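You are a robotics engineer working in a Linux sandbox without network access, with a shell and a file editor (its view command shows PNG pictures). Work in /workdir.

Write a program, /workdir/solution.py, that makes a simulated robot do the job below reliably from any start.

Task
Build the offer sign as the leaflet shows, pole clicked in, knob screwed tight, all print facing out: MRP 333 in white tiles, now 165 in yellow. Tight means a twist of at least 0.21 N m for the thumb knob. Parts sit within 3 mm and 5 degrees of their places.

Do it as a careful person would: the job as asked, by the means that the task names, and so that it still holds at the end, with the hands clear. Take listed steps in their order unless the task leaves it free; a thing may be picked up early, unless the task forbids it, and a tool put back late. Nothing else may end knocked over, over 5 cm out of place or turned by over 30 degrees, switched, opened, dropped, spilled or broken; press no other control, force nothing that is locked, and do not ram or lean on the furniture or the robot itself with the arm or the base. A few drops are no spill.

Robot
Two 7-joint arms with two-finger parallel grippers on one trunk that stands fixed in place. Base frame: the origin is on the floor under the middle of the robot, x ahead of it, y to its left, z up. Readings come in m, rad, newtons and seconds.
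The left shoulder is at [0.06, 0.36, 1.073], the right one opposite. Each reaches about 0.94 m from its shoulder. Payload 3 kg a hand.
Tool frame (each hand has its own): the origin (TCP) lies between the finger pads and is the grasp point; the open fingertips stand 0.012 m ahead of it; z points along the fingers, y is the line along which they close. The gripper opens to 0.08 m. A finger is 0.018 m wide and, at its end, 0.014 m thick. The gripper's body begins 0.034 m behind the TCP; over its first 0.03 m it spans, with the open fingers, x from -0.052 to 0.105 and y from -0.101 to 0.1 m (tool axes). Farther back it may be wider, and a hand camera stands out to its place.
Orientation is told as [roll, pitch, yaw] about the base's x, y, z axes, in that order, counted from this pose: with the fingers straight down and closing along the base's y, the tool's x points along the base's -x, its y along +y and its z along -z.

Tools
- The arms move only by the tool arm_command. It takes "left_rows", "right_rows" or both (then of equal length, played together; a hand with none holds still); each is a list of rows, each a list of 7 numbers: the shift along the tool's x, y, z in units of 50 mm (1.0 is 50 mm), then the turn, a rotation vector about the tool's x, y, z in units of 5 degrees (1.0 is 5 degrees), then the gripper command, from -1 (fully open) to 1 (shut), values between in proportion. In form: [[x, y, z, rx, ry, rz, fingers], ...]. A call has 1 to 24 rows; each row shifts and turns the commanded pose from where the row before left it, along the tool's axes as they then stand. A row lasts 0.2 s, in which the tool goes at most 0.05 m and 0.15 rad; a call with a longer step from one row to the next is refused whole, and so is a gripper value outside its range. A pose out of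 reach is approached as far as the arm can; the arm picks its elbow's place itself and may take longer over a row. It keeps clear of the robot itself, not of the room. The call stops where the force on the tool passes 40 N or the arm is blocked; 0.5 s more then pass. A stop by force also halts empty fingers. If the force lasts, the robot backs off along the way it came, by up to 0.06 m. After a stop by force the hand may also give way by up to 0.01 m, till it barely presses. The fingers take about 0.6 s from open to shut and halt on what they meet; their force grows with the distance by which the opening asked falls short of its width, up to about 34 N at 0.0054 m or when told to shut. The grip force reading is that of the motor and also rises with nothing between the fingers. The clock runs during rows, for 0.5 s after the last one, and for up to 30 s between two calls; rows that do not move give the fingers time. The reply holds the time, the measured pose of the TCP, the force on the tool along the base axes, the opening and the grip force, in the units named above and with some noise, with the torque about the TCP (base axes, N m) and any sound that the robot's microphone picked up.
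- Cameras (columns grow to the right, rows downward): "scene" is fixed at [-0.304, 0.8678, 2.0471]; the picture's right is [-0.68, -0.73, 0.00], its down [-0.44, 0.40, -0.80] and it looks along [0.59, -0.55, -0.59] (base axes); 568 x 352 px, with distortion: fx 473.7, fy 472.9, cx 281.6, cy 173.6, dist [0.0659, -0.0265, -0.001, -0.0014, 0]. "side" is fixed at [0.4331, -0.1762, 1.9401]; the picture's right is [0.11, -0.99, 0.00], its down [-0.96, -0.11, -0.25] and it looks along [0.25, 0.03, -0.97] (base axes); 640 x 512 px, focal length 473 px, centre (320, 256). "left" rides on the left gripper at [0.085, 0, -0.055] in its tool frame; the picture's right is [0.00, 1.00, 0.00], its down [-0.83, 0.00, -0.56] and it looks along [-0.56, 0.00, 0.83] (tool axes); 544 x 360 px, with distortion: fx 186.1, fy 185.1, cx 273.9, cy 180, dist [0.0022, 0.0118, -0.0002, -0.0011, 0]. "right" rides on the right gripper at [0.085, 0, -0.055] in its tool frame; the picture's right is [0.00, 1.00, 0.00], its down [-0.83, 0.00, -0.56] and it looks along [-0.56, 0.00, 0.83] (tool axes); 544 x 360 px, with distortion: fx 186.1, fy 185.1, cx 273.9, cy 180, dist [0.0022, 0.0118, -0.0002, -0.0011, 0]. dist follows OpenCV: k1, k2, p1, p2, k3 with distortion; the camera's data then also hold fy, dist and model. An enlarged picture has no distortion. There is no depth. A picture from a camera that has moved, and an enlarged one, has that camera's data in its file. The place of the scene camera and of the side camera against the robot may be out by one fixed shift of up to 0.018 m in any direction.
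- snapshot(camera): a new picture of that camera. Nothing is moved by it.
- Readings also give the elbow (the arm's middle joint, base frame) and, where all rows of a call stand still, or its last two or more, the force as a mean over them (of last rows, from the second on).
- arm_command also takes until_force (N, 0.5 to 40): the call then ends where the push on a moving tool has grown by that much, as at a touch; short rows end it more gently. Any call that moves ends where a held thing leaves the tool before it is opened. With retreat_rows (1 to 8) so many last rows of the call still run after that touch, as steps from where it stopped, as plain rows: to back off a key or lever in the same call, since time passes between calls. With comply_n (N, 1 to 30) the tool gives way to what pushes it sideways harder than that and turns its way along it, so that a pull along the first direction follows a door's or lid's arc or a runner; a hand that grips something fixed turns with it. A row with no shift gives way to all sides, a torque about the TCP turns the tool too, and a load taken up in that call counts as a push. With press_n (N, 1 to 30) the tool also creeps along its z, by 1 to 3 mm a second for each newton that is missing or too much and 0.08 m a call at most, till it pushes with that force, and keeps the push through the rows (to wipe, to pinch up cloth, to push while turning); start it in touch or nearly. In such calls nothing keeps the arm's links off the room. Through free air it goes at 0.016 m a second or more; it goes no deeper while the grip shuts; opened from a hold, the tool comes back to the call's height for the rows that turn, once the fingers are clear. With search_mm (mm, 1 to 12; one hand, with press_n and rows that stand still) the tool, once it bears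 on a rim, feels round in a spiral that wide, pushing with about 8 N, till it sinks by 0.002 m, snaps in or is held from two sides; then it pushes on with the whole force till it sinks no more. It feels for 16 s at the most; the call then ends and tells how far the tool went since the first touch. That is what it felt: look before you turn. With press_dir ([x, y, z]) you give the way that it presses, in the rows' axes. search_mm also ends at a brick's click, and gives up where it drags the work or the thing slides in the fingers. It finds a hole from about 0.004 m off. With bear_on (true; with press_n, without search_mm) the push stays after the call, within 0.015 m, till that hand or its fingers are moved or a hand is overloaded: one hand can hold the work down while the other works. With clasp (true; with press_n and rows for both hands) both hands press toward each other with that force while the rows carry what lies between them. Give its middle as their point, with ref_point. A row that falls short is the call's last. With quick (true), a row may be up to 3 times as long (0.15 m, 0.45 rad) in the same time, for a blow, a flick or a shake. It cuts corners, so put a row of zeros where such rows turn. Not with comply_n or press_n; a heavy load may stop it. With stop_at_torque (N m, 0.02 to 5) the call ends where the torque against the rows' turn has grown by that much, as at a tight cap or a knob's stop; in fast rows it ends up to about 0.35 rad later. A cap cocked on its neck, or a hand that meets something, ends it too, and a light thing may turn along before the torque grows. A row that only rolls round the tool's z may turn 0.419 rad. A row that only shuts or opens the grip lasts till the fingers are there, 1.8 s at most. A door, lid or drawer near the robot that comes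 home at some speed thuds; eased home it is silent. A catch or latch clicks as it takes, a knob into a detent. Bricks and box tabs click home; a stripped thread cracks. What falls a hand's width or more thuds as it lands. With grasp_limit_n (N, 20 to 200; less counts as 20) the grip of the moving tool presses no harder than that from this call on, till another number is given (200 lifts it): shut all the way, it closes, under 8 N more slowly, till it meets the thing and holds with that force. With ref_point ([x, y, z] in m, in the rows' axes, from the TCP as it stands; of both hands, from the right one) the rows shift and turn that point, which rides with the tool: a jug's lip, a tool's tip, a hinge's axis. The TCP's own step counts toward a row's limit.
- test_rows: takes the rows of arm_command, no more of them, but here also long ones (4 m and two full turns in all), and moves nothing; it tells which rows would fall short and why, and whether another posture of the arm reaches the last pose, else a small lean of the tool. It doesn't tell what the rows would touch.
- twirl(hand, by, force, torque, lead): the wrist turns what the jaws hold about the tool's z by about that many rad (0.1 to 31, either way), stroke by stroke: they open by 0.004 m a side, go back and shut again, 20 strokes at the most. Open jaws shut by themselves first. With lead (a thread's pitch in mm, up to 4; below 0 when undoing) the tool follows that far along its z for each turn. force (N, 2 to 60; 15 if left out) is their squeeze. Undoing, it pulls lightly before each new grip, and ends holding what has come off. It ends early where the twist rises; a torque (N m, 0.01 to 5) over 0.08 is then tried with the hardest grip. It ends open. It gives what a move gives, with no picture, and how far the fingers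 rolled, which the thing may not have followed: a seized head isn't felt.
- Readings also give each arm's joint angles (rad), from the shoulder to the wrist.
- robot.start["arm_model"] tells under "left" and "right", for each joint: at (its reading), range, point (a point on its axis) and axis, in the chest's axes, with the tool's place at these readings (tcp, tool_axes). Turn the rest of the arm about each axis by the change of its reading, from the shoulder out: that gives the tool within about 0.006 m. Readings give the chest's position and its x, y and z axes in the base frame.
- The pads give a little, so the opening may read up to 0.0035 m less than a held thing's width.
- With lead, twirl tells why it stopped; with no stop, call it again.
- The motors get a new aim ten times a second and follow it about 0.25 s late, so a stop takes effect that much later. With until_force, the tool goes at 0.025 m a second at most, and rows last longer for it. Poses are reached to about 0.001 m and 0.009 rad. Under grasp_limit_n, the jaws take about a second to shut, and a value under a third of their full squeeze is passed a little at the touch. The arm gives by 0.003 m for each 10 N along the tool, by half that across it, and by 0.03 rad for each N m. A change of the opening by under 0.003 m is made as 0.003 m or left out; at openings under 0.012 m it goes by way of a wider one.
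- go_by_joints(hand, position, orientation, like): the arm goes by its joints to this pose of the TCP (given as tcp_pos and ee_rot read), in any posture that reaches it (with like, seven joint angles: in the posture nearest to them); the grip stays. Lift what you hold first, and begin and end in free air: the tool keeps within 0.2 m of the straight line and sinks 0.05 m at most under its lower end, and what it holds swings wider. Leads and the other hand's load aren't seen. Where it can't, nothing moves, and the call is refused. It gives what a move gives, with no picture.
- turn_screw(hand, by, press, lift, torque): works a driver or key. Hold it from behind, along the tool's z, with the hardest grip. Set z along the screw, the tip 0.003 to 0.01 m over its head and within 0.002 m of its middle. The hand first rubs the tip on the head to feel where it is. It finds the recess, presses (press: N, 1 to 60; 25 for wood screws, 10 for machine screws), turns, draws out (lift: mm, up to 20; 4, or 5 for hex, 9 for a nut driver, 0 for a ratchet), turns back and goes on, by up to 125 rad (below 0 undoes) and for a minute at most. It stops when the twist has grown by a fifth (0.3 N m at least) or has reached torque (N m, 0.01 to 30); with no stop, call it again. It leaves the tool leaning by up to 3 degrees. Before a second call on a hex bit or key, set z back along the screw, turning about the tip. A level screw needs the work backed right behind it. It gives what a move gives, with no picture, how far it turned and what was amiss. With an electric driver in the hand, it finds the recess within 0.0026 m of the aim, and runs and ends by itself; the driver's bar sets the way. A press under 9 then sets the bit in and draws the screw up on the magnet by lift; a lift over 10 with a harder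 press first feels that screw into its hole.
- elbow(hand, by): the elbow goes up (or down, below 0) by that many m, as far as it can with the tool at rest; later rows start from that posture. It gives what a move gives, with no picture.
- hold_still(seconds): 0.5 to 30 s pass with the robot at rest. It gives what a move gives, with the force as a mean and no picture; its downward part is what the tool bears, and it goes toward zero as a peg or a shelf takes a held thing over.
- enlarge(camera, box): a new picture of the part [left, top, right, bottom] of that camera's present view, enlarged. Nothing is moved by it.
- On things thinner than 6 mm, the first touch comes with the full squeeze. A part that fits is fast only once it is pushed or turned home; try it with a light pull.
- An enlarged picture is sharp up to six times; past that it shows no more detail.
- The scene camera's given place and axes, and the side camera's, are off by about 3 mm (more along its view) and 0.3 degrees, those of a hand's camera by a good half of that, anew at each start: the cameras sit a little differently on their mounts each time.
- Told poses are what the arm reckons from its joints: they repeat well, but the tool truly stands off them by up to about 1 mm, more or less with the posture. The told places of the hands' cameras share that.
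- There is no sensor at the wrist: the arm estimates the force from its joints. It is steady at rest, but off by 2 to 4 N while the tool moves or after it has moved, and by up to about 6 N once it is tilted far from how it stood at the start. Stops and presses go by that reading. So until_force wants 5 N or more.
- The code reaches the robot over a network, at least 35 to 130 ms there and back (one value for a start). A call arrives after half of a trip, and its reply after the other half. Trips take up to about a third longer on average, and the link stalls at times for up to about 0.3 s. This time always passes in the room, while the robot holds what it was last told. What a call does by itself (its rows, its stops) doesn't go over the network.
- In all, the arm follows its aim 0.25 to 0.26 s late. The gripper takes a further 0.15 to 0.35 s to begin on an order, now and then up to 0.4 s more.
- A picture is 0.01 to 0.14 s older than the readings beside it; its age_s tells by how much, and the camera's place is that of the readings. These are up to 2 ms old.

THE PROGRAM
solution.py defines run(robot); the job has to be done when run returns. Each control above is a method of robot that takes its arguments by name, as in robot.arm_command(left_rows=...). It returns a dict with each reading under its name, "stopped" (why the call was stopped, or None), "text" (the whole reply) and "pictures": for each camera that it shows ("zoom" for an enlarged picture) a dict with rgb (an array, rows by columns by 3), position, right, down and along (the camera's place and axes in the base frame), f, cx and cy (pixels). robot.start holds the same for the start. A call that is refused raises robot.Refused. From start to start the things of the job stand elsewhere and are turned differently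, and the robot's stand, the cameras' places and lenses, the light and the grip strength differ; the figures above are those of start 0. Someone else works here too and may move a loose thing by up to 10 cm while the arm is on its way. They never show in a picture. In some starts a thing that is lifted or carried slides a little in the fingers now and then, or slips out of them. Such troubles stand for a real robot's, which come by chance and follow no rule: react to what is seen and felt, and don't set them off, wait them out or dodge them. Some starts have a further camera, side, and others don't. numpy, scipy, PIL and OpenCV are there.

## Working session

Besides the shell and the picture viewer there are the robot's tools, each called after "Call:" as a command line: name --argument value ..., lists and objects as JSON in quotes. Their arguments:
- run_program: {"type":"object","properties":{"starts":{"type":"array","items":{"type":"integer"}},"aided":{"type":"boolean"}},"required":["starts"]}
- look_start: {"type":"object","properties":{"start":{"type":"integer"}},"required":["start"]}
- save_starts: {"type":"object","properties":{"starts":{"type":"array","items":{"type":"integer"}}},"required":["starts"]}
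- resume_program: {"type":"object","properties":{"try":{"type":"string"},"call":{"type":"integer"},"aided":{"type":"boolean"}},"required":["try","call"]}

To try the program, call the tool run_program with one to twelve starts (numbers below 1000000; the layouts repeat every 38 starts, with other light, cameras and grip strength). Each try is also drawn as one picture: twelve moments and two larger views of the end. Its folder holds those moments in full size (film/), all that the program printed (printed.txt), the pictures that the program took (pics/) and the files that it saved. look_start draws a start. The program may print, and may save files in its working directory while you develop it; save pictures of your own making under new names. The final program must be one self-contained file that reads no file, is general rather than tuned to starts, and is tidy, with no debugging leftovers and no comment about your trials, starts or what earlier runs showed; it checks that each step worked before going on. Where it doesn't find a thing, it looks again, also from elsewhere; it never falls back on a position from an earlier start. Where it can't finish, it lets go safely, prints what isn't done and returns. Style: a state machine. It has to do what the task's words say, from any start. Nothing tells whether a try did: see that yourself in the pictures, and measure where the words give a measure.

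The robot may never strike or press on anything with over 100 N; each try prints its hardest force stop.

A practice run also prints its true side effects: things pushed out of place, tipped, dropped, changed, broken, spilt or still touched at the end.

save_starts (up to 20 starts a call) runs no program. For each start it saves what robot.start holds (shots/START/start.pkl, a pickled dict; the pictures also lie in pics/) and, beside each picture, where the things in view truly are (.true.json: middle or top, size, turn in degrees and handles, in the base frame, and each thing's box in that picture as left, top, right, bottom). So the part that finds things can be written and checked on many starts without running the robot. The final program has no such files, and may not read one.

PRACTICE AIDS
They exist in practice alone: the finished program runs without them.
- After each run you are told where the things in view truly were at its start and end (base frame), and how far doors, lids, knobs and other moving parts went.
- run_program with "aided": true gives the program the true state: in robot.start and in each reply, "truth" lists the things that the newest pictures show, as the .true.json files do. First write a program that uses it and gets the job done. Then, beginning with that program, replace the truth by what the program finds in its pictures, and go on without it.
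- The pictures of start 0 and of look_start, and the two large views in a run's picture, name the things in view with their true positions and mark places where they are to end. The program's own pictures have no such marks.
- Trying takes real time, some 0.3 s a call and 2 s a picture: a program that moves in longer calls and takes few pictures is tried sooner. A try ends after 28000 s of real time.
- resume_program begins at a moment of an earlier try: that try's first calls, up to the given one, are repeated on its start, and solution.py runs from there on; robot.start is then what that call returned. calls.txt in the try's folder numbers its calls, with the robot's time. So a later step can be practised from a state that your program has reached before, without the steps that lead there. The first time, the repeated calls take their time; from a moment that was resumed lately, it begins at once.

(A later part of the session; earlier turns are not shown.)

View /workdir/runs/054_start284/film.png

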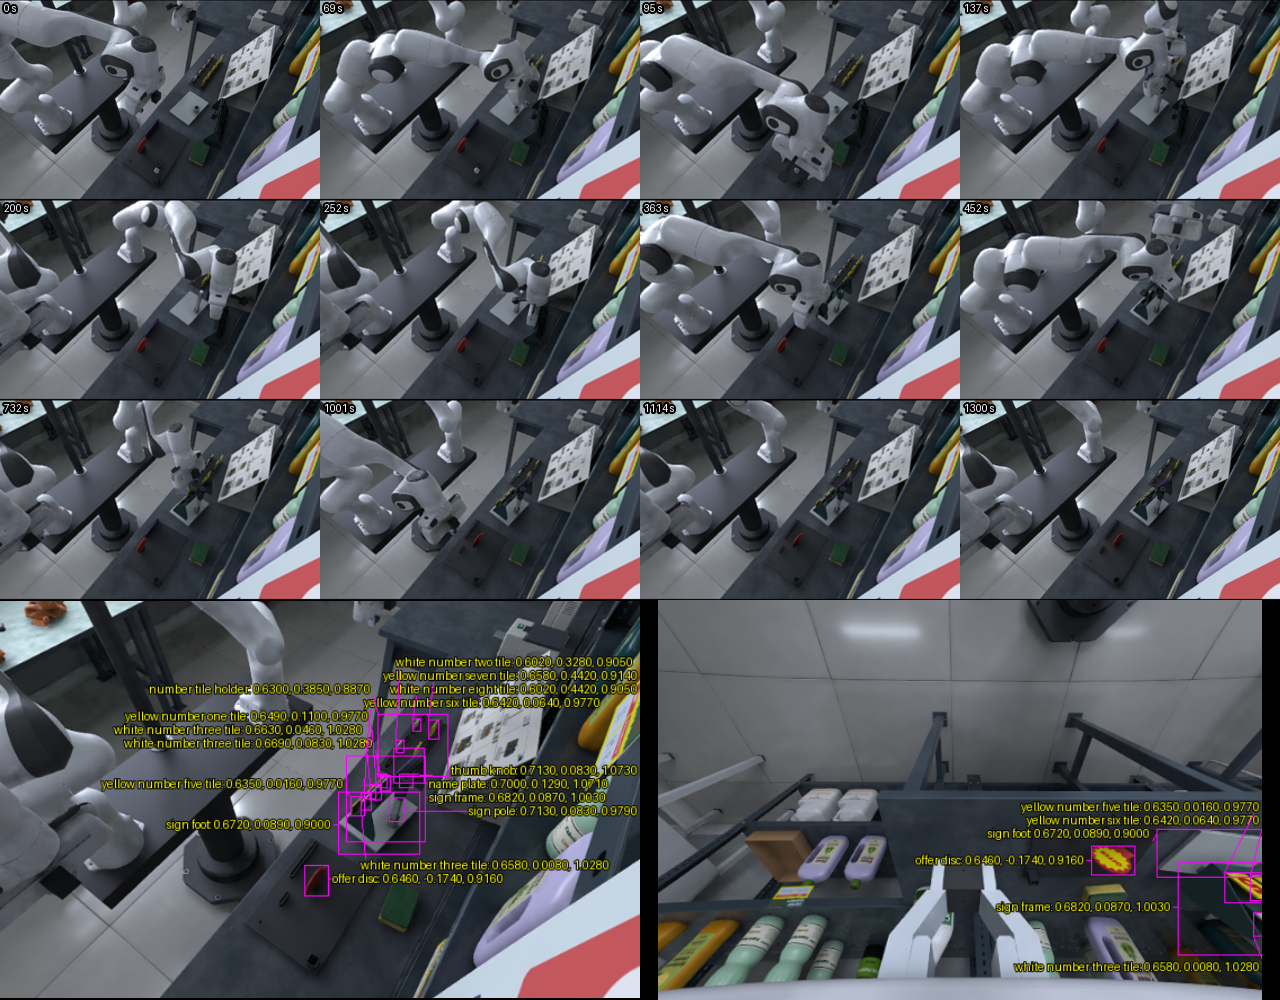

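```bash
cd /workdir; grep -n hold_still runs/054_start284/calls.txt; tail -130 runs/054_start284/calls.txt | awk '{printf "%s:%s:%s ", $1,$2,substr($4,1,3)}'; ls runs/054_start284/pics/*.png | tail -70 | xargs -n1 basename | tr '\n' ' '
```

```text
91:91 161.7 s hold_still
94:94 165.1 s hold_still
119:119 208.0 s hold_still
122:122 211.4 s hold_still
185:185 321.6 s hold_still
186:186 322.6 s hold_still
323:323 731.7 s hold_still
324:324 732.8 s hold_still
547:547 992.6 s hold_still
548:548 993.6 s hold_still
556:1006.5:enl 557:1011.0:arm 558:1011.1:enl 559:1020.4:arm 560:1020.5:enl 561:1023.3:arm 562:1023.4:enl 563:1027.6:arm 564:1027.7:enl 565:1033.4:arm 566:1033.4:enl 567:1037.5:arm 568:1037.6:enl 569:1040.4:arm 570:1040.5:enl 571:1043.3:arm 572:1043.4:enl 573:1047.9:arm 574:1047.9:enl 575:1056.6:arm 576:1056.7:enl 577:1059.5:arm 578:1059.6:enl 579:1064.0:arm 580:1064.1:enl 581:1068.5:arm 582:1072.1:arm 583:1072.2:enl 584:1074.5:arm 585:1074.5:enl 586:1080.0:arm 587:1080.1:enl 588:1091.7:arm 589:1095.4:arm 590:1095.4:enl 591:1097.8:arm 592:1097.9:enl 593:1103.5:arm 594:1105.3:arm 595:1105.4:enl 596:1114.3:arm 597:1117.4:arm 598:1117.5:enl 599:1121.3:arm 600:1121.3:enl 601:1125.8:arm 602:1125.8:enl 603:1135.9:arm 604:1138.7:arm 605:1138.8:enl 606:1140.1:elb 607:1143.3:arm 608:1148.5:go_ 609:1151.5:arm 610:1151.6:enl 611:1156.4:arm 612:1156.5:enl 613:1166.4:arm 614:1166.5:enl 615:1168.7:arm 616:1168.8:enl 617:1172.2:arm 618:1172.2:enl 619:1181.3:arm 620:1184.5:arm 621:1184.6:enl 622:1188.9:arm 623:1189.0:enl 624:1191.8:arm 625:1191.9:enl 626:1196.1:arm 627:1196.2:enl 628:1202.5:arm 629:1202.5:enl 630:1207.6:arm 631:1207.6:enl 632:1210.5:arm 633:1210.6:enl 634:1213.7:arm 635:1216.9:arm 636:1216.9:enl 637:1220.1:arm 638:1223.7:arm 639:1223.7:enl 640:1228.3:arm 641:1228.3:enl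 642:1233.2:arm 643:1233.3:enl 644:1236.1:arm 645:1236.2:enl 646:1239.5:arm 647:1242.8:arm 648:1242.8:enl 649:1244.0:arm 650:1246.9:arm 651:1248.3:arm 652:1248.3:enl 653:1249.7:arm 654:1253.3:arm 655:1255.3:arm 656:1255.3:enl 657:1257.2:arm 658:1257.3:enl 659:1260.2:arm 660:1262.4:arm 661:1262.5:enl 662:1266.6:arm 663:1266.7:enl 664:1269.3:arm 665:1269.4:enl 666:1271.1:arm 667:1271.2:enl 668:1274.8:arm 669:1274.9:enl 670:1276.3:arm 671:1279.8:arm 672:1282.7:arm 673:1282.8:enl 674:1285.2:arm 675:1285.3:enl 676:1288.1:arm 677:1290.5:arm 678:1290.6:enl 679:1292.4:arm 680:1292.4:enl 681:1294.9:arm 682:1295.0:enl 683:1296.6:arm 684:1296.7:enl 685:1299.6:arm 513_zoom.png 526_zoom.png 527_zoom.png 544_zoom.png 548_zoom.png 550_zoom.png 563_zoom.png 564_zoom.png 566_zoom.png 576_zoom.png 582_zoom.png 584_zoom.png 597_zoom.png 600_zoom.png 602_zoom.png 604_zoom.png 606_zoom.png 608_zoom.png 610_zoom.png 612_zoom.png 614_zoom.png 616_zoom.png 618_zoom.png 620_zoom.png 622_zoom.png 625_zoom.png 627_zoom.png 629_zoom.png 632_zoom.png 634_zoom.png 636_zoom.png 639_zoom.png 641_zoom.png 644_zoom.png 648_zoom.png 650_zoom.png 652_zoom.png 655_zoom.png 660_zoom.png 662_zoom.png 664_zoom.png 666_zoom.png 668_zoom.png 672_zoom.png 674_zoom.png 676_zoom.png 678_zoom.png 680_zoom.png 682_zoom.png 684_zoom.png 687_zoom.png 690_zoom.png 692_zoom.png 694_zoom.png 696_zoom.png 699_zoom.png 704_zoom.png 708_zoom.png 710_zoom.png 713_zoom.png 715_zoom.png 717_zoom.png 719_zoom.png 721_zoom.png 725_zoom.png 727_zoom.png 730_zoom.png 732_zoom.png 734_zoom.png 736_zoom.png 
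```

```bash
cd /workdir && cat src/43_fallen.py; sed -n 1,222p src/30_parts.py | grep -n -i -A14 "def ways_to_rest\|def disc\|^DISC\|def spins_of"; python3 mont.py v/m.png 4 0.75 runs/054_start284/pics/{584,597,600,602,604,606,608,610,612,614,616,618}_zoom.png
```

```text
# ---------------------------------------------------------------------------
# A part that has fallen may lie in any attitude.  It is sought in several views at once.
# ---------------------------------------------------------------------------

LEVELS = (TABLE_TOP, HOLDER_TOP, FOOT_TOP)
# Where the print is on the front of a card: half its width, its lower end and its upper end, in mm.
PRINTS = {WHITE_TILE: (7, 19, 39), YELLOW_TILE: (12, 21, 56), PLATE: (46, 26, 34), DISC: (30, 25, 85)}


def relief(bodies, spots):
    """The height of the table, or of what stands on it, at each of the spots."""
    feet = np.c_[spots, np.full(len(spots), TABLE_TOP)]
    return TABLE_TOP + 0.25 * np.max([shape.cover(pose, feet + 0.25 * EZ, feet) * (shape is not STATION)
                                      for shape, pose in bodies], axis=0)


def colour_support(shape, view, points):
    """How much the picture has any of the shape's colours at the points."""
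    row, column, inside = view.cells(points)
    return np.max([view.colour_map(colour) for colour in shape.skin], axis=0)[row, column] * inside


@lru_cache(maxsize=None)
def aspects(shape):
    """Some of a shape's edge points, ways to look at it, and for each way the points that it does not hide itself."""
    some = thinned(np.arange(len(shape.points)), 160 if shape is FRAME else 60)
    ways = unit(np.random.default_rng(0).normal(size=(400, 3)))
    eyes = shape.middle + 0.35 * ways
    return some, ways, np.array([~shape.hides(np.eye(4), eye, shape.outline(np.eye(4), eye, some)[0]) for eye in eyes])


def glance(shape, poses, views, blur):
    """Quick scores for a stack of poses: edges within blur, and the shape's colours within them but not beyond."""
    (some, ways, bare), edges, colours, count = aspects(shape), 0.0, 0.0, 0.0
    middles = poses[:, :3, :3] @ shape.middle + poses[:, :3, 3]
    for view in views:
        points, tangents = shape.outline(poses, view.eye, some)
        normals, weights = view.edge_normals(points, tangents)
        row, column, inside = view.cells(points)
        weights *= bare[np.argmax(((view.eye - middles)[:, None] @ poses[:, :3, :3])[:, 0] @ ways.T, axis=1)]
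        shown = inside & (view.project(points)[1] < view.depths[row, column] + 5 * MM + blur)
        tolerance = blur * view.focal / np.median(view.project(middles)[1])
        edges += (view.edge_support(points, normals, tolerance)[0] * weights * shown).sum(axis=1)
        count += (weights * (0.3 + 0.7 * shown)).sum(axis=1) + len(some) / 6
        if shape.skin:
            inward = unit(middles[:, None] - points[:, ::3]) * (2 * MM + blur / 2)
            within, beyond = (colour_support(shape, view, points[:, ::3] + way * inward).mean(axis=1) for way in (1, -1))
            colours += np.maximum(within - 0.7 * beyond, 0)
    return (edges / count + 0.1) * (0.1 + colours / len(views))


def posed(shape, middles, attitudes):
    poses = np.tile(np.eye(4), (len(middles), 1, 1))
    poses[:, :3, :3], poses[:, :3, 3] = attitudes, middles - attitudes @ shape.middle
    return poses


def scatter(shape, centre, span, views, others, chance):
    """Random poses round a point, upright, on a side or tumbled; more of them where the shape's colours show."""
    hull = ConvexHull(shape.corners)
    first, second, third = np.moveaxis(shape.corners[hull.simplices], 1, 0)
    areas = np.linalg.norm(np.cross(second - first, third - first), axis=1)
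    downs = np.vstack([chance.choice(hull.equations[:, :3], 950, p=areas / areas.sum()), np.tile(-EZ, (250, 1))])
    downs = unit(downs + chance.normal(0, 0.02, (1200, 3)))
    rests = Rotation.from_rotvec(unit(np.cross(downs, -EZ)) * np.arccos(-downs[:, 2:]))
    rests = Rotation.from_rotvec(np.outer(chance.uniform(-math.pi, math.pi, 1200), EZ)) * rests
    attitudes = np.vstack([rests.as_matrix(), Rotation.random(1800, chance).as_matrix()])
    heights = chance.exponential(0.04, 3000) * (chance.uniform(size=3000) < 0.2)
    heights -= ((shape.corners - shape.middle) @ attitudes[:, 2].T).min(axis=0)
    spots = centre[:2] + chance.uniform(-span, span, (20000, 2))
    spots = np.c_[spots, np.where(chance.uniform(size=20000) < 0.5, chance.choice(LEVELS, 20000), relief(others, spots))]
    picks = chance.integers(3000, size=300000)
    middles = chance.choice(spots, len(picks)) + np.outer(heights[picks], EZ)
    odds = chance.uniform(size=len(picks))
    if shape.skin:
        ring = shape.size / 2 * np.array([EX, EY, -EX, -EY, 0 * EZ])
        odds *= 0.05 + np.mean([colour_support(shape, view, middles + ring[:, None]).max(axis=0) for view in views], axis=0)
    best = np.argsort(-odds)[:30000]
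    return posed(shape, middles[best], attitudes[picks[best]])


def varied(shape, middles, attitudes, count, blur, chance):
    """So many poses for each one given, of which the first is the same and the last lie about blur away."""
    steps = (chance.normal(0, blur, (count, len(middles), 6)) * np.linspace(0, 1, count)[:, None, None]).reshape(-1, 6)
    turns = Rotation.from_rotvec(steps[:, 3:] / min(shape.size, 0.05)).as_matrix()
    return posed(shape, np.tile(middles, (count, 1)) + steps[:, :3], turns @ np.tile(attitudes, (count, 1, 1)))


def breed(shape, poses, views, others, chance):
    """Varies the best distinct poses in ever smaller steps.  Gives the last ones, the best first, and not all from one spot."""
    for blur, keep in zip(np.array([9, 8, 7, 5, 4, 3, 2, 1.5, 1]) * MM, (600, 400, 300, 200, 150, 100, 70, 50, 40)):
        scores = np.concatenate([glance(shape, chunk, views, blur) for chunk in np.array_split(poses, 10)])
        poses = poses[np.argsort(-scores)[:12 * keep]]
        middles = poses[:, :3, :3] @ shape.middle + poses[:, :3, 3]
        cells = np.c_[middles, abs(poses[:, :3, 1:3]).reshape(-1, 6) * shape.size] // (3 * blur)
        kept = np.sort(np.unique(cells, axis=0, return_index=True)[1])
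        points = np.vstack([shape.middle, shape.corners[thinned(np.arange(len(shape.corners)), 20)]])
        points = points @ np.swapaxes(poses[kept, :3, :3], 1, 2) + poses[kept, None, :3, 3]
        depths = np.min([points[..., 2] - TABLE_TOP if other is STATION else other.depth(place, points)
                         for other, place in others], axis=0)
        kept = kept[(depths[:, 0] > 0) & (depths.min(axis=1) > -4.5 * MM - blur)]
        crowds = np.tril(np.linalg.norm(middles[kept, None] - middles[kept], axis=2) < 0.025).sum(axis=1)
        kept = np.sort(kept[np.argsort(crowds > keep / 10, kind="stable")[:keep]])
        if blur == MM or not len(kept):
            return poses[kept]
        poses = varied(shape, middles[kept], poses[kept, :3, :3], 24, blur, chance)


def tumble(shape, poses, views, others, chance):
    """The best matches that grow out of the poses.  The edges of the other things do not count."""
    views, tried, matches = [view.without(others, shape) for view in views], [], []
    for pose in breed(shape, poses, views, others, chance):
        if shape in (POLE, KNOB) and tilt_of(pose) > 10 * DEG:
            pose = pose @ turn(EZ, math.atan2(-pose[2, 0], pose[2, 1]))
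        if len(tried) < 9 and all(shape.hull.depth(carry(invert(each) @ pose, shape.corners)).max() > 5 * MM for each in tried):
            tried.append(pose)
            matches.append(fit(shape, oriented(shape, pose, views, others), views, slack(shape, pose), others, tries=4))
    return sorted(matches, key=lambda match: -match.score * glance(shape, match.pose[None], views, 2 * MM)[0])


def slack(shape, pose):
    return freedoms(pose, (2, 2, 2), (4, 4, 0 if shape in (POLE, KNOB) else 4))


def laid_flat(shape, pose):
    """The pose set down squarely on a level top, if it is all but that."""
    axis = pose[:3, np.argmax(abs(pose[2, :3]))]
    flat = turned_about(pose, shape.middle, np.cross(axis * np.sign(axis[2]), EZ))
    flat = raised(flat, min(np.array(LEVELS) - carry(flat, shape.corners)[:, 2].min(), key=abs))
    return flat if np.abs(carry(flat, shape.corners) - carry(pose, shape.corners)).max() < 2.5 * MM else pose


def ink_on_face(shape, pose, view, others):
    """Points of the card's face that the view shows, and how much each differs from the ground."""
    sight = unit(carry(invert(pose), view.eye) - shape.middle)
    right, _, top = shape.corners.max(axis=0)
    spots = np.array([(x, 0.0, z) for x, z in product(np.arange(-right, right, 1.5 * MM), np.arange(0, top, 1.5 * MM))])
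    spots = spots[np.all([shape.depth(np.eye(4), spots + 3 * MM * way) < 0 for way in (EX, EZ, -EX, -EZ)], axis=0)]
    spots = spots + 2 * MM * np.sign(sight[1]) * EY
    spots = spots[view.sees(carry(pose, spots), others) & (abs(sight[1]) > 0.3)]
    if len(spots) < 60:
        return spots[:0], np.zeros(0)
    shade = np.log(view.sample(view.rgb[..., 1], view.project(carry(pose, spots))[0]) + 6.0)
    return spots, ramp(abs(shade - np.median(shade)), 0.35, 0.6)


def oriented(shape, pose, views, others):
    """The pose, turned over or end for end if a card's print or the pole's stud shows that it lies so."""
    if shape is POLE:
        ends = [pose, turned_about(pose, (0, 0, 85 * MM), pose[:3, 0] * math.pi)]
        scores = [fit(STUD, end, views, freedoms(move=(1, 1, 1)), [(POLE, end), *others], tries=2).score for end in ends]
        return ends[1] if scores[1] > scores[0] + 0.1 else pose
    if shape not in CARDS:
        return pose
    spots, ink = (np.concatenate(column) for column in zip(*(ink_on_face(shape, pose, view, others) for view in views)))
    half, low, high = np.array(PRINTS[shape]) * MM
    flips = [turned_about(np.eye(4), shape.middle, axis * math.pi) for axis in (0 * EZ, EZ, EX, EY)][:2 if shape is DISC else 4]
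    scores = []
    for flip in flips:
        x, y, z = carry(flip, spots).T
        scores.append(np.sum((ink - 0.15) * ((y < 0) & (abs(x) < half) & (z > low) & (z < high))))
    return pose @ flips[np.argmax(scores)] if max(scores) > scores[0] + 6 else pose
160:def spins_of(shape):
161-    """The turns about its z that leave a shape as it is."""
162-    return [turn(EZ, angle * DEG) for angle in range(0, 360, {KNOB: 15, POLE: 90}.get(shape, 360))]
163-
164-
165-@lru_cache(maxsize=None)
166:def ways_to_rest(shape, fallen=True):
167-    """The poses in which a shape may be found on a level top, with its middle over the origin."""
168-    all_round = range(0, 360, 15)
169-    if shape is KNOB:
170-        ways = [(0, 0), (180, 0), *product([90] * fallen, range(0, 360, 20))]
171-    elif shape in CARDS:
172-        ways = product([90, -90], all_round)
173-    elif shape is POLE:
174-        ways = [*product([90], all_round), *product([0] * fallen, all_round[:6])]
175-    elif shape is FRAME:
176-        ways = product([0, *[-90] * fallen], all_round)
177-    else:
178-        ways = product([0], range(-30, 31, 15) if shape in (RACK, HOLDER) else all_round)
179-    poses = [standing((0, 0, 0), heading * DEG) @ turn(EX, tumble * DEG) for tumble, heading in ways]
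180-    return [nudged(pose, -np.append(carry(pose, shape.middle)[:2], carry(pose, shape.corners)[:, 2].min()))
```

View /workdir/v/m.png

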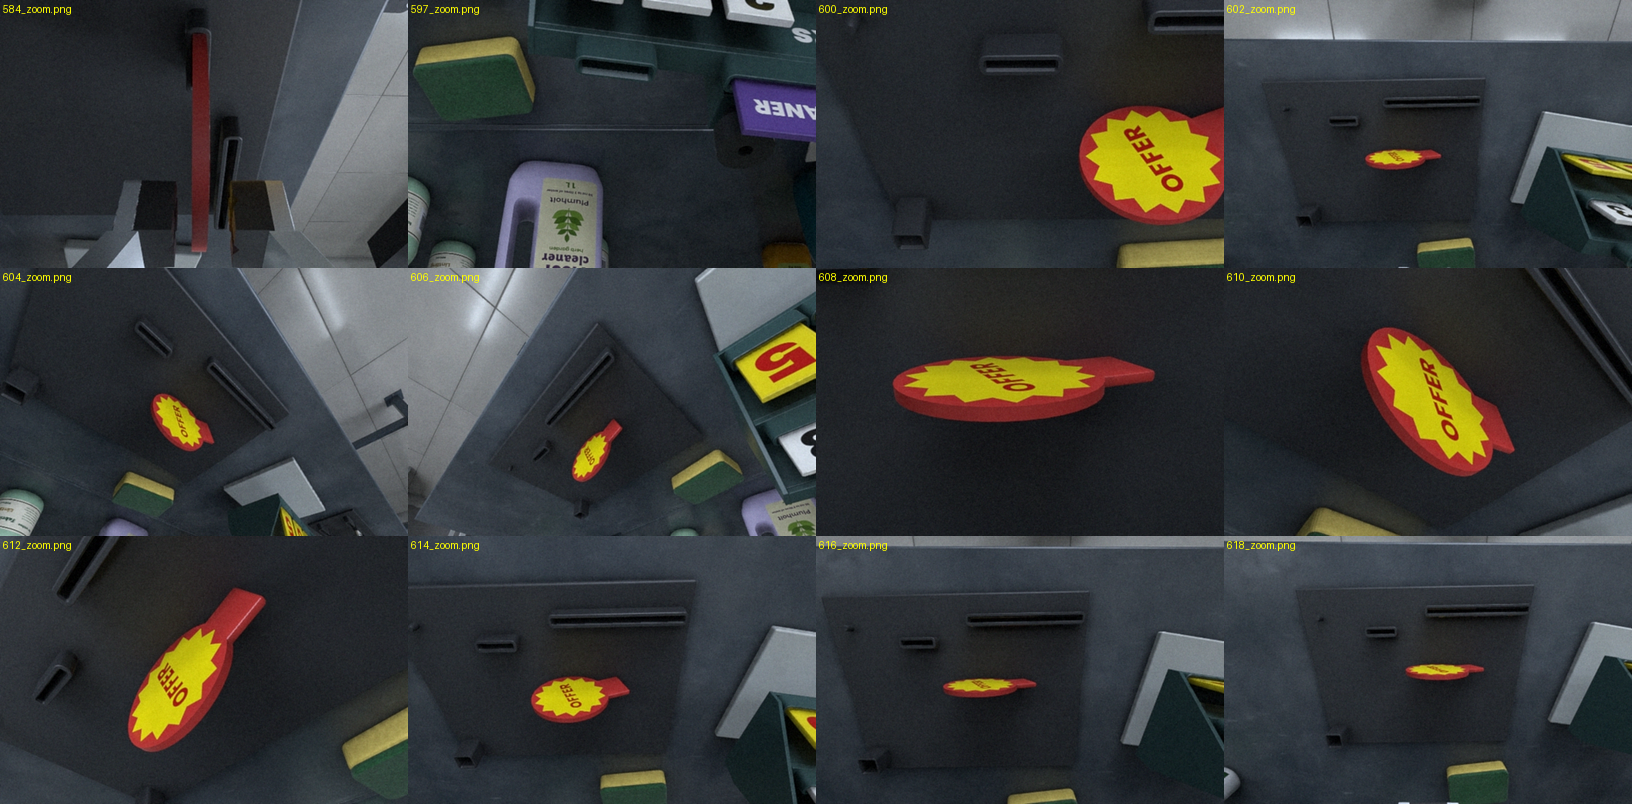

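```bash
cd /workdir && cat dev/core.py; cat dev/truthworld.py; cat src/40_vision.py
```

```text
# loads the src modules into one namespace for offline work
import glob,json,pickle,os
from PIL import Image,ImageDraw
for _f in sorted(glob.glob('/workdir/src/*.py')):
    exec(compile(open(_f).read(),_f,'exec'),globals())
np.set_printoptions(precision=2,suppress=True,linewidth=160)
def cam_of(c):
    T=np.eye(4); T[:3,:3]=Rotation.from_matrix(np.array([c['right'],c['down'],c['along']]).T).as_matrix(); T[:3,3]=c['position']; return T
def loadv(path,C=np.eye(4),**kw):
    path=path.replace('.png','');c=json.load(open(path+'.json'))
    return View(np.array(Image.open(path+'.png').convert('RGB')),cam_of(c)@C,c['f'],(c['cx'],c['cy']),**kw)
def overlay(view,items,k=2,gain=1.0):
    im=cv2.resize(np.clip(view.rgb*float(gain),0,255).astype(np.uint8),None,fx=k,fy=k,interpolation=cv2.INTER_CUBIC)
    for shape,pose in items:
        p,t=shape.outline(pose,view.eye); s=view.sees(p,items)
        for u in view.project(p[s])[0]:
            cv2.circle(im,tuple(int(round(((x+0.5)*k-0.5)*16)) for x in u),int(8*k),(255,60,255),-1,cv2.LINE_AA,4)
    return im
def tool_of(r,h):
    T=np.eye(4); T[:3,:3]=Rotation.from_euler('xyz',r[h+'_ee_rot']).as_matrix()@np.diag([-1.,1,-1]); T[:3,3]=r[h+'_tcp_pos']; return T
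def mount_of(start,h):
    d=pickle.load(open(f'/workdir/shots/{start}/start.pkl','rb'))
    return invert(tool_of(d,h))@cam_of(d['pictures'][h])
def rectify(view,pose,axis,level,us,vs,k=8,gain=1.0,grid=10):
    """picture of the plane coordinate[axis]=level of the pose; us,vs ranges in mm; second axis points up"""
    U,V=np.meshgrid(np.arange(us[0],us[1],1/k),np.arange(vs[1],vs[0],-1/k))
    p=np.insert(np.stack([U,V],-1),axis,level,axis=2)*MM
    px=view.project(carry(pose,p))[0].astype(np.float32)
    im=cv2.remap(np.clip(view.rgb*float(gain),0,255).astype(np.uint8),px,None,cv2.INTER_CUBIC)
    if grid:
        for u in range(int(math.ceil(us[0]/grid))*grid,int(us[1]),grid):
            for v in range(int(math.ceil(vs[0]/grid))*grid,int(vs[1]),grid): cv2.circle(im,(int((u-us[0])*k),int((vs[1]-v)*k)),1,(255,0,255),-1)
            cv2.putText(im,str(u),(int((u-us[0])*k)-8,10),0,.35,(255,255,0))
        for v in range(int(math.ceil(vs[0]/grid))*grid,int(vs[1]),grid): cv2.putText(im,str(v),(0,int((vs[1]-v)*k)+3),0,.35,(255,255,0))
    return im
def use(name):
    exec(compile(open(f'/workdir/dev/{name}.py').read().split('\nif __name__')[0],name,'exec'),globals())
import sys,pickle,json,glob; sys.path.insert(0,'/workdir')
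exec(open('/workdir/dev/core.py').read())
exec(open('/workdir/dev/dbg.py').read())
def all_truth(s):
    T={}
    for f in glob.glob(f'/workdir/shots/{s}/**/*.true.json',recursive=True):
        d=json.load(open(f)); d=d if isinstance(d,list) else d.get('things',d)
        for t in d: T[(t['name'],str(t['centre']))]=t
    return list(T.values())
class FakeRobot:
    def __init__(s,n): s.start=pickle.load(open(f'/workdir/shots/{n}/start.pkl','rb'))


# ---------------------------------------------------------------------------
# Vision: shapes are searched for in pictures and then fitted to their edges.
# ---------------------------------------------------------------------------

NO_PART_COLOUR = (0, 60, 255)


class View:
    """An undistorted picture, its camera's pose, and the (shape, pose) pairs in the way."""

    BINS = 8

    def __init__(self, rgb, camera, focal, centre, blockers=(), white=(1.0, 1.0, 1.0)):
        self.rgb, self.camera, self.focal = rgb, camera, focal
        self.centre = np.array(centre, float) - 0.5
        self.blockers, self.white = list(blockers), np.array(white, np.float32)
        self._maps = {}

    @property
    def eye(self):
        return self.camera[:3, 3]

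    def project(self, points):
        local = (points - self.eye) @ self.camera[:3, :3]
        depth = np.maximum(local[..., 2], 1e-3)
        return self.centre + self.focal * local[..., :2] / depth[..., None], depth

    def inside(self, pixels, border=3):
        height, width = self.rgb.shape[:2]
        return ((pixels > border) & (pixels < (width - 1 - border, height - 1 - border))).all(axis=-1)

    def sees(self, points, blockers=(), border=3):
        seen = self.inside(self.project(points)[0], border)
        for shape, pose in [*blockers, *self.blockers]:
            if seen.any():
                seen[seen] = ~shape.hides(pose, self.eye, points[seen])
        return seen

    def edge_normals(self, points, tangents):
        """Unit normals of edges in the picture, and how little the edges are foreshortened."""
        pixels, depth = self.project(points)
        along = (self.project(points + 1e-4 * tangents)[0] - pixels) * (depth / self.focal / 1e-4)[..., None]
        return unit(along[..., ::-1] * (1, -1)), np.minimum(np.linalg.norm(along, axis=-1), 1.0)

    def cells(self, points):
        """The row and column in which each point shows, and whether it is in the picture."""
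        pixels = np.rint(self.project(points)[0])
        inside = self.inside(pixels, 0)
        pixels = np.where(inside[..., None], pixels, 0).astype(int)
        return pixels[..., 1], pixels[..., 0], inside

    def edge_support(self, points, normals, tolerance):
        """How well an edge with this normal shows near each point, and whether the point is in the picture."""
        bins = np.round(np.arctan2(normals[..., 1], normals[..., 0]) / math.pi * self.BINS).astype(int) % self.BINS
        row, column, inside = self.cells(points)
        return self.edge_map(min(tolerance, 12))[bins, row, column] * inside, inside

    def without(self, bodies, sought):
        """The view with the known things' edges taken out, and the depths at which they show.

        A small part could be mistaken for a bit of the scenery, so for it that is taken out as well."""
        height, width = self.rgb.shape[:2]
        grid = np.dstack(np.meshgrid(np.arange(1.5, width + 1, 4), np.arange(1.5, height + 1, 4)))
        ends = carry(self.camera, np.insert((grid.reshape(-1, 2) - self.centre) / self.focal, 2, 1.0, axis=1))
        covers = {shape: 0.0 for shape, _ in [*bodies, *self.blockers]}
        for shape, pose in [*bodies, *self.blockers]:
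            covers[shape] = np.maximum(covers[shape], shape.cover(pose, self.eye, ends))
        scenery = (covers[STATION] > 0) & (ends[:, 2] + covers[STATION] * (self.eye[2] - ends[:, 2]) > TABLE_TOP + 2 * MM)
        depths, mask = (np.kron(table.reshape(grid.shape[:2]), np.ones((4, 4)))[:height, :width].astype(np.float32)
                        for table in (1 - np.max(list(covers.values()), axis=0), ~scenery | (sought is FRAME)))
        rgb = np.where(mask[..., None] > 0, self.rgb, np.uint8(NO_PART_COLOUR))
        view = View(rgb, self.camera, self.focal, self.centre + 0.5, self.blockers, self.white)
        for shape, pose in bodies:
            points, tangents = shape.outline(pose, self.eye)
            seen = self.sees(points, bodies)
            (starts, spans), (stops, _) = (self.project((points + way * MM * tangents)[seen]) for way in (-2.5, 2.5))
            for start, stop, span in zip(starts.astype(int).tolist(), stops.astype(int).tolist(), spans):
                cv2.line(mask, start, stop, 0.0, int(min(3 + 2 * MM * self.focal / span, 15)))
        view.gradients, view.depths = [part * mask[..., None] for part in self.gradients], depths
        return view

    @staticmethod
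    def sample(image, pixels):
        flat = np.clip(pixels, -9, 9999).astype(np.float32).reshape(-1, pixels.shape[-2], 2)
        values = cv2.remap(image, flat, None, cv2.INTER_LINEAR, borderValue=0)
        return values.reshape(pixels.shape[:-1] + image.shape[2:])

    @cached_property
    def gradients(self):
        """Gradients of the colour planes along x and y, in units of the picture's grain."""
        smooth = cv2.GaussianBlur(np.sqrt(self.rgb.astype(np.float32) + 4), (0, 0), 0.9)
        pair = [cv2.Scharr(smooth, -1, 1, 0), cv2.Scharr(smooth, -1, 0, 1)]
        grain = max(float(np.percentile(np.linalg.norm(pair[0], axis=2), 40)), 0.3)
        return [part / grain for part in pair]

    def edge_map(self, tolerance):
        """For each edge direction: how well an edge within so many pixels shows."""
        tolerance = max(1, int(round(tolerance)))
        if tolerance not in self._maps:
            grad_x, grad_y = self.gradients
            angles = np.arange(self.BINS) * math.pi / self.BINS
            across = [np.linalg.norm(grad_x * math.cos(a) + grad_y * math.sin(a), axis=2) for a in angles]
            disc = cv2.getStructuringElement(cv2.MORPH_ELLIPSE, (tolerance // 2 * 2 + 1,) * 2)
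            layers = []
            for index, angle in enumerate(angles):
                layer = np.maximum(across[index] - across[index - self.BINS // 2], 0)
                layer = cv2.filter2D(layer, -1, streak(angle + math.pi / 2, 4))
                layer = cv2.dilate(layer ** 2 / (layer ** 2 + 4), disc)
                layers.append(cv2.GaussianBlur(layer, (0, 0), 0.4 * tolerance + 0.3))
            layers = np.array(layers)
            self._maps[tolerance] = layers - 0.8 * layers.mean(axis=0)
        return self._maps[tolerance]

    def colour_map(self, colour):
        if colour not in self._maps:
            self._maps[colour] = colour_likeness(cv2.GaussianBlur(self.rgb, (0, 0), 1.3) / self.white, colour)
        return self._maps[colour]

    def edge_offsets(self, pixels, normals, reach):
        """Edges found across each model point: their offsets in pixels and their strengths."""
        steps = np.arange(-reach - 1, reach + 2)
        tangents = normals[:, ::-1] * (1, -1)
        spots = pixels[:, None] + steps[None, :, None] * normals[:, None]
        grad_x, grad_y = (sum(self.sample(part, spots + k * tangents[:, None]) for k in (-3, -1.5, 0, 1.5, 3)) / 5
                          for part in self.gradients)
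        across = np.linalg.norm(grad_x * normals[:, :1, None] + grad_y * normals[:, 1:, None], axis=2)
        along = np.linalg.norm(grad_x * tangents[:, :1, None] + grad_y * tangents[:, 1:, None], axis=2)
        before, here, after = across[:, :-2], across[:, 1:-1], across[:, 2:]
        peaks = (here > before) & (here >= after) & (here > 1.5) & (here > 2 * along[:, 1:-1])
        offsets = steps[1:-1] + 0.5 * (after - before) / np.maximum(2 * here - before - after, 1e-6)
        return np.where(peaks, offsets, 0.0), np.where(peaks, (here - 1) / (here + 2.5), 0.0)


def streak(angle, half):
    """A filter that averages along a direction."""
    x, y = np.meshgrid(*[np.arange(-half, half + 1.0)] * 2)
    along, across = x * math.cos(angle) + y * math.sin(angle), y * math.cos(angle) - x * math.sin(angle)
    kernel = np.exp(-across ** 2 / 0.6 - along ** 2 / half ** 2)
    return (kernel / kernel.sum()).astype(np.float32)


def ramp(values, low, high):
    return np.clip((values - low) / (high - low), 0, 1).astype(np.float32)


def colour_likeness(image, colour):
    """From 0 to 1: how much each pixel has one of the parts' colours."""
    red, green, blue = np.moveaxis(np.log(image.astype(np.float32) + 6), -1, 0)
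    light = (red + green + blue) / 3
    plain = ramp(np.maximum(abs(red - green), abs(blue - green)), 0.30, 0.18)
    if colour == "yellow":
        return ramp(np.minimum(red, green) - blue, 0.35, 0.6) * ramp(red - green, 0.45, 0.3) * ramp(red, 4.0, 4.4)
    if colour == "red":
        return ramp(red - np.maximum(green, blue), 0.3, 0.55)
    if colour == "purple":
        return ramp(blue - green, 0.28, 0.45) * ramp(red - green, 0.02, 0.12)
    if colour == "green":
        return ramp(green - red, 0.14, 0.24) * ramp(blue - green, 0.13, 0.06) * ramp(blue - green, -0.25, -0.15)
    if colour == "light":
        return plain * ramp(light, 4.35, 4.6)
    if colour == "hole":
        return ramp(light, 3.4, 3.1)
    return ramp(light, 4.3, 4.05) * ramp(blue - red, 0.22, 0.12) * ramp(green - red, 0.16, 0.1)


Match = namedtuple("Match", "pose score")
CELL = 0.08
NO_SHIFT = np.zeros((1, 3))


def search(shape, guesses, views, span, step, others=(), keep=4):
    """Tries each guess at all level shifts up to span; gives the best distinct matches."""
    ticks = np.arange(-round(span / step), round(span / step) + 1) * step
    shifts = np.array([(x, y, 0.0) for x, y in product(ticks, ticks)])
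    some = thinned(np.arange(len(shape.points)), 300)
    matches = []
    for guess in guesses:
        blockers = [(shape, guess), *others]
        sums, weight = np.zeros(len(shifts)), 0.0
        for view in views:
            pixel, depth = view.project(carry(guess, shape.middle))
            if view.inside(pixel, -0.5 * view.focal * shape.size / depth):
                points, tangents = shape.outline(guess, view.eye, some)
                chosen = thinned(np.flatnonzero(view.sees(points, blockers, -99)), 120)
                normals, weights = view.edge_normals(points[chosen], tangents[chosen])
                support, inside = view.edge_support(points[chosen] + shifts[:, None], normals, step * view.focal / depth)
                sums += support @ weights
                weight += inside @ weights
        scores = sums / np.maximum(weight, 25) * (0.2 + 0.8 * colour_share(shape, guess, views, others, shifts))
        scores *= exposure(shape, guess, views, others, shifts)
        matches.append(Match(nudged(guess, shifts[np.argmax(scores)]), float(scores.max())))
    distinct = []
    for match in sorted(matches, key=lambda m: -m.score):
        if len(distinct) < keep and all(
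                distance(match.pose, m.pose) > 3 * step or angle_between(match.pose, m.pose) > 25 * DEG for m in distinct):
            distinct.append(match)
    return distinct


def colour_share(shape, pose, views, others=(), shifts=NO_SHIFT):
    """For each shift of the pose: the share of the shape's skin that shows in its colours."""
    sums, counts = np.ones((2, len(shifts)))
    for view, (colour, skin) in product(views, shape.skin.items()):
        if colour == "hole" and abs(unit(view.eye - pose[:3, 3]) @ pose[:3, 2]) < 0.6:
            continue
        skin = carry(pose, skin[thinned(np.arange(len(skin)), 80)])
        row, column, inside = view.cells(skin[view.sees(skin, [(shape, pose), *others], -99)] + shifts[:, None])
        sums += (view.colour_map(colour)[row, column] * inside).sum(axis=1)
        counts += inside.sum(axis=1)
    return sums / counts


def exposure(shape, pose, views, others, shifts=NO_SHIFT):
    """For each shift of the pose: 1, or less where the shape would be hidden for the most part."""
    points = carry(pose, shape.points[thinned(np.arange(len(shape.points)), 9)]) + shifts[:, None]
    seen = np.any([view.sees(points.reshape(-1, 3), others) for view in views], axis=0)
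    return np.minimum(seen.reshape(len(shifts), -1).mean(axis=1) / 0.6, 1.0)


def rests_freely(shape, pose, others):
    """Whether a shape at this pose is neither sunk into a larger thing nor afloat."""
    gap = clearance([(shape, pose)], [body for body in others if body[0].size > shape.size], 3 * MM)
    return gap > -2.5 * MM and (gap < 3 * MM or carry(pose, shape.corners)[:, 2].min() < TABLE_TOP + MM)


def find(shape, rests, spots, views, others=(), levels=(TABLE_TOP,)):
    """Looks for a shape round the spots, in each of its ways to rest and on each level."""
    step = min(shape.size / 6, 12 * MM)
    cube = np.array(list(product(*[np.linspace(-CELL / 2, CELL / 2, 9)] * 2, (-shape.size / 4, 0, shape.size / 4))))
    guesses = []
    for spot in spots:
        place = shift(*spot, np.mean(levels))
        cloud = carry(place @ rests[0], shape.middle) + cube
        if not shape.skin or any(
                view.sample(view.colour_map(colour), view.project(cloud)[0])[view.sees(cloud, others)].sum() > 1
                for view, colour in product(views, shape.skin)):
            guesses += [place @ rest for rest in rests]
    best = Match(None, 0.0)
    for rough in search(shape, guesses, views, CELL / 2, step, others, keep=4):
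        for level in levels:
            turns = [nudged(rough.pose, (0, 0, level - np.mean(levels)), (0, 0, angle * DEG)) for angle in range(-9, 10, 3)]
            pose = search(shape, turns, views, 2 * step, step / 4, others, keep=1)[0].pose
            if rests_freely(shape, pose, others):
                pose, score = fit(shape, pose, views, freedoms(move=(4, 4, 0), rotation=(0, 0, 2)), others, tries=4)
                best = max(best, Match(pose, score * exposure(shape, pose, views, others)[0]), key=lambda m: m.score)
    return best


def thinned(indices, most):
    return indices if len(indices) <= most else indices[np.linspace(0, len(indices) - 1, most).astype(int)]


class EdgeSet:
    """The edges that pictures show near a shape at a pose, and how a small move would meet them."""

    def __init__(self, shape, pose, views, reach, others=(), pivot=None):
        self.pivot = carry(pose, shape.middle) if pivot is None else pivot
        rows = [self._gather(shape, pose, view, reach, others) for view in views]
        rows = [row for row in rows if row]
        self.count = sum(len(row[0]) for row in rows)
        if rows:
            self.rates, self.offsets, self.strengths, self.weights, self.pixel = (
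                np.concatenate(column) for column in zip(*rows))

    def _gather(self, shape, pose, view, reach, others):
        points, tangents = shape.outline(pose, view.eye)
        seen = view.sees(points, [(shape, pose), *others])
        if not seen.any():
            return None
        points, tangents = points[seen], tangents[seen]
        pixels, depth = view.project(points)
        normals, weights = view.edge_normals(points, tangents)
        pixel = depth / view.focal
        rates = np.stack([np.sum((view.project(points + 1e-5 * axis)[0] - pixels) * normals, axis=1)
                          for axis in np.eye(3)], axis=1) * pixel[:, None] / 1e-5
        offsets, strengths = view.edge_offsets(pixels, normals, int(np.clip(reach / np.median(pixel), 3, 45)))
        strongest = np.argsort(-strengths, axis=1)[:, :7]
        offsets, strengths = (np.take_along_axis(table, strongest, axis=1) for table in (offsets, strengths))
        rates = np.hstack([rates, np.cross(points - self.pivot, rates)])
        return rates, offsets * pixel[:, None], strengths, weights, pixel

    def likeness(self, moves, blur):
        """For each move and model point, how near and strong its edges are."""
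        misses = self.offsets[None] - (moves @ self.rates.T)[:, :, None]
        spread = blur ** 2 + (0.6 * self.pixel[:, None]) ** 2
        return self.strengths * np.exp(-misses ** 2 / (2 * spread)), misses

    def score(self, moves, blur):
        return self.likeness(moves, blur)[0].max(axis=2) @ self.weights / self.weights.sum()

    def settle(self, move, freedom, blurs, drift):
        """Least squares on the nearest edges.  A move is freedom @ (numbers of about 1)."""
        for blur in blurs:
            likeness, misses = (table[0] for table in self.likeness((freedom @ move)[None], blur))
            best = likeness.argmax(axis=1)[:, None]
            miss = np.take_along_axis(misses, best, axis=1)[:, 0]
            weight = np.take_along_axis(likeness, best, axis=1)[:, 0] * self.weights
            weight = weight / (4 * (max(blur / 2, 0.25 * MM) ** 2 + (0.6 * self.pixel) ** 2))
            rates = self.rates @ freedom
            normal = rates.T @ (rates * weight[:, None]) + np.eye(len(move))
            move = move + np.linalg.solve(normal, rates.T @ (weight * miss) - move - drift)
        return move


def freedoms(axes=np.eye(4), move=(0, 0, 0), rotation=(0, 0, 0)):
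    """The moves that a fit may make: so many mm along, and degrees about, the given axes."""
    table = np.zeros((6, 6))
    table[:3, :3] = axes[:3, :3] * np.array(move) * MM
    table[3:, 3:] = axes[:3, :3] * np.array(rotation) * DEG
    return table[:, np.abs(table).sum(axis=0) > 0]


def fit(shape, pose, views, freedom, others=(), pivot=None, tries=10):
    """Fits a pose to the pictures' edges.  The score tells how well the edges and colours show."""
    pivot = shape.middle if pivot is None else invert(pose)[:3] @ np.append(pivot, 1)
    reach = np.abs(freedom[:3]).sum(axis=1).max() + shape.size * np.abs(freedom[3:]).sum(axis=1).max()
    drift = np.zeros(freedom.shape[1])
    for stage, reach in enumerate((float(np.clip(reach, 2 * MM, 12 * MM)), 2 * MM, 1.2 * MM)):
        edges = EdgeSet(shape, pose, views, reach, others, carry(pose, pivot))
        if edges.count < 8:
            return Match(pose, 0.0)
        if stage == 0:
            starts = np.random.default_rng(0).uniform(-1, 1, (300, len(drift)))
            starts[0] = 0
            ranking = np.concatenate([edges.score(chunk @ freedom.T, reach / 6) for chunk in np.split(starts, 6)])
            blurs = np.geomspace(max(reach / 5, 0.6 * MM), 0.3 * MM, 7)
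            moves = np.array([edges.settle(starts[index], freedom, blurs, drift)
                              for index in (0, *np.argsort(-ranking)[:tries])])
            steps = moves @ freedom.T
            shifts = steps[:, :3] + np.cross(steps[:, 3:], carry(pose, shape.middle) - edges.pivot)
            scores = edges.score(steps, 0.35 * MM) * (0.7 + 0.3 * colour_share(shape, pose, views, others, shifts))
            move = moves[np.argmax(scores - 0.004 * (moves ** 2).sum(axis=1))]
        else:
            move = edges.settle(0 * drift, freedom, np.array([0.7, 0.5, 0.4, 0.3]) * MM, drift)
        drift += move
        step = freedom @ move
        pose = shift(*(edges.pivot + step[:3])) @ turn(step[3:]) @ shift(*-edges.pivot) @ pose
    colour = colour_share(shape, pose, views, others)[0]
    return Match(pose, float(edges.score(step[None], 0.45 * MM)[0] * (0.5 + 0.5 * colour)))
```

```bash
cd /workdir && sed -n 1,158p src/30_parts.py
```

```text
# ---------------------------------------------------------------------------
# The parts of the sign, their holders, the work station and the hand.
# Each part has its origin in the middle of its lower end.
# ---------------------------------------------------------------------------

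TABLE_TOP, HOLDER_TOP, FOOT_TOP = 0.876, 0.884, 0.888
TABLE_FRONT = -112.0
SLOT_DEPTH, SOCKET_DEPTH, THREAD_PITCH = 15.5, 30.0, 1.0
YELLOW_SLOTS = [(29.1 + 47.8 * index, -68.0, 4.0) for index in (-1, 0, 1)]
WHITE_SLOTS = [(43.0 + 37.9 * index, -44.0, 64.0) for index in (-1, 0, 1)]
PLATE_SLOT, DISC_SLOT = (-43.7, -20.1, 105.5), (65.9, -20.1, 105.5)
RACK_WHITE = [(57.0 * index, -28.0, 8.0) for index in range(-2, 3)]
RACK_YELLOW = [(57.0 * index, 28.0, 8.0) for index in range(-2, 3)]
HOLDER_PLATE, HOLDER_DISC, HOLDER_POLE = (-70.0, -75.0, 8.0), (40.0, -55.0, 8.0), (118.0, 80.0, 8.0)
POLE_IN_FOOT, FRAME_ON_POLE, KNOB_ON_FRAME = (0, 0, 12.0), (0, 0, 54.5), (0, 0, 118.9)
SLEEVE_MOUTH = (0, 0, 69.3)


def at(place):
    """The pose of a place that is given in mm."""
    return shift(*np.array(place) * MM)


def add_slot(shape, place, width):
    x, y, floor = place
    half, rim = width / 2, floor + SLOT_DEPTH
    shape.box((x - half - 2.6, x + half + 2.6), (y - 5.2, y + 5.2), (floor, rim), edges=False)
    shape.rectangle((x, y, rim), half + 3.2, 5.2, 3.0)
    shape.rectangle((x, y, rim), half + 1.9, 3.9, 2.3)


def make_foot():
    shape = Shape(4.0)
    shape.box((-94.7, 94.7), (-106.7, 22.7), (0.3, 11.7))
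    shape.spacing = 1.5
    shape.post((0, 0), 13.2, 13.2, 4.0, 12, 48)
    shape.rectangle((0, 0, 48), 10.8, 10.8, 2.5)
    shape.paint("light", (-85, 85), (-98, 14), (12, 12), (7, 5, 1))
    return shape


def make_stud():
    shape = Shape(1.2)
    shape.cylinder((0, 0), 2.9, 170, 181)
    return shape


def make_pole():
    shape = Shape(4.0)
    shape.post((0, 0), 8, 8, 1.2, 0, 170)
    shape.spacing = 1.2
    for level in (0, 170):
        shape.rectangle((0, 0, level), 7.9, 7.9, 1.5)
    return shape.add(STUD, np.eye(4))


def make_frame():
    shape = Shape()
    wall = [(-73.5, 0), (12, 0), (12, 30), (-11, 105.5), (-25.7, 105.5), (-73.5, 15)]
    for span in ((-107, -104.1), (104.1, 107)):
        shape.prism(wall, 0, *span)
    for ys, zs in (((-73.5, -46.3), (0.3, 3.5)), ((-49.7, -46.3), (3.5, 64.4)), ((-49.7, -22.4), (61, 64.4)),
                   ((-25.8, -22.4), (64.4, 105.5)), ((-25.8, -11), (102.1, 105.5))):
        shape.box((-104.1, 104.1), ys, zs, edges=False)
    for y, z in ((-73.5, 3.5), (-49.7, 3.5), (-49.7, 64.4), (-25.8, 64.4), (-25.8, 105.5), (-11, 105.5),
                 (-11, 102.1), (-22.4, 61), (-46.3, 0.3)):
        shape.line((-104.1, y, z), (104.1, y, z))
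    for places, width in ((YELLOW_SLOTS, 40), (WHITE_SLOTS, 30), ([PLATE_SLOT], 110), ([DISC_SLOT], 30)):
        for place in places:
            add_slot(shape, place, width)
    shape.spacing = 1.5
    shape.post((0, 0), 11.7, 11.7, 4.0, 69.3, 115.5)
    shape.box((-11.9, 11.9), (-11.9, 11.9), (115.5, 118.9))
    shape.ring((0, 0, 118.9), 3.9)
    for y, zs in ((-49.7, (25, 58)), (-46.3, (10, 55)), (-25.8, (84, 100)), (-22.4, (70, 98))):
        shape.paint("green", (-30, 95), (y, y), zs, (6, 1, 2))
    for x in (-107, 107):
        shape.paint("green", (x, x), (-45, -10), (15, 60), (1, 2, 2))
    return shape


def make_knob():
    shape = Shape(1.5)
    shape.cylinder((0, 0), 8, 0, 10)
    shape.cylinder((0, 0), 13.75, 10, 24)
    for level, hole in ((0, 4.3), (24, 3.5)):
        shape.ring((0, 0, level), hole, count=24)
        shape.paint("dark", (-5, 5), (-5, 5), (level, level), (2, 2, 1))
        shape.paint("hole", (-1, 1), (-1, 1), (level, level), (5, 5, 1))
    for side in (-13.75, 13.75):
        shape.paint("dark", (-2, 2), (side, side), (13, 21), (2, 1, 2))
    return shape


def make_card(width, height, colour):
    shape = Shape(1.5 if width < 50 else 2.5)
    half = width / 2 - 0.1
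    shape.box((-half, half), (-1.9, 1.9), (0.1, height - 0.1))
    shape.spacing = 0.5
    for x, z in product((-half, half), (0.1, height - 0.1)):
        shape.line((x, -1.4, z), (x, 1.4, z))
    for y in (-1.6, 1.6):
        shape.paint(colour, (3.5 - half, half - 3.5), (y, y), (SLOT_DEPTH + 4, height - 4), (2, 1, 4))
        shape.paint(colour, (3.5 - half, half - 3.5), (y, y), (height - 2.5, height - 2.5), (4, 1, 1))
    shape.paint(colour, (3.5 - half, half - 3.5), (0, 0), (height - 0.3, height - 0.3), (4, 1, 1))
    return shape


def make_disc():
    shape = Shape(2.0)
    shape.cylinder((0, 55), 35.9, -2, 2, axis=1)
    shape.spacing = 1.0
    shape.box((-14.9, 14.9), (-1.9, 1.9), (0.1, 22))
    shape.paint("yellow", (-14, 14), (-1.7, -1.7), (42, 68), (5, 1, 2))
    shape.paint("red", (-20, 20), (1.7, 1.7), (35, 75), (3, 1, 3))
    for angle in np.arange(-120, 121, 30) * DEG:
        x, z = 35.4 * math.sin(angle), 55 + 35.4 * math.cos(angle)
        shape.paint("red", (x, x), (0, 0), (z, z), (1, 1, 1))
    return shape


def make_holder(half_x, half_y, slots):
    shape = Shape(6.0)
    shape.box((-half_x, half_x), (-half_y, half_y), (0, 8))
    for place, width in slots:
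        add_slot(shape, place, width)
    return shape


def make_station():
    """The table and all that stands round the work, about the middle of the tile rack."""
    shape = Shape()
    shape.box((-600, 1200), (TABLE_FRONT, 600), (-60, 0), edges=False)
    shape.box((-600, 1200), (278, 600), (295, 900), edges=False)
    shape.box((-600, 1200), (325, 600), (0, 295), edges=False)
    shape.box((765, 825), (268, 325), (0, 295), edges=False)
    shape.box((885, 1200), (150, 325), (0, 295), edges=False)
    shape.box((435, 545), (152, 238), (0, 33), edges=False)
    shape.box((-475, -365), (150, 325), (0, 295), edges=False)
    shape.box((-800, -560), (40, 325), (0, 295), edges=False)
    leaflet = Shape()
    leaflet.prism([(-108, 0), (97, 0), (60, 266), (25, 266)], 0, -210, 210, edges=False)
    return shape.add(leaflet, at((-57, 200, 0)) @ turn(EZ, 12 * DEG))


STUD = make_stud()
FOOT, POLE, FRAME, KNOB, DISC = make_foot(), make_pole(), make_frame(), make_knob(), make_disc()
WHITE_TILE, YELLOW_TILE = make_card(30, 43, "light"), make_card(40, 61, "yellow")
PLATE = make_card(110, 45, "purple")
RACK = make_holder(145, 50, [(place, 30) for place in RACK_WHITE] + [(place, 40) for place in RACK_YELLOW])
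HOLDER = make_holder(135, 100, [(HOLDER_PLATE, 110), (HOLDER_DISC, 30)])
HOLDER.box((106, 130), (68, 92), (8, 38), edges=False)
STATION = make_station()
TILES = (WHITE_TILE, YELLOW_TILE)
CARDS = (*TILES, PLATE, DISC)
```

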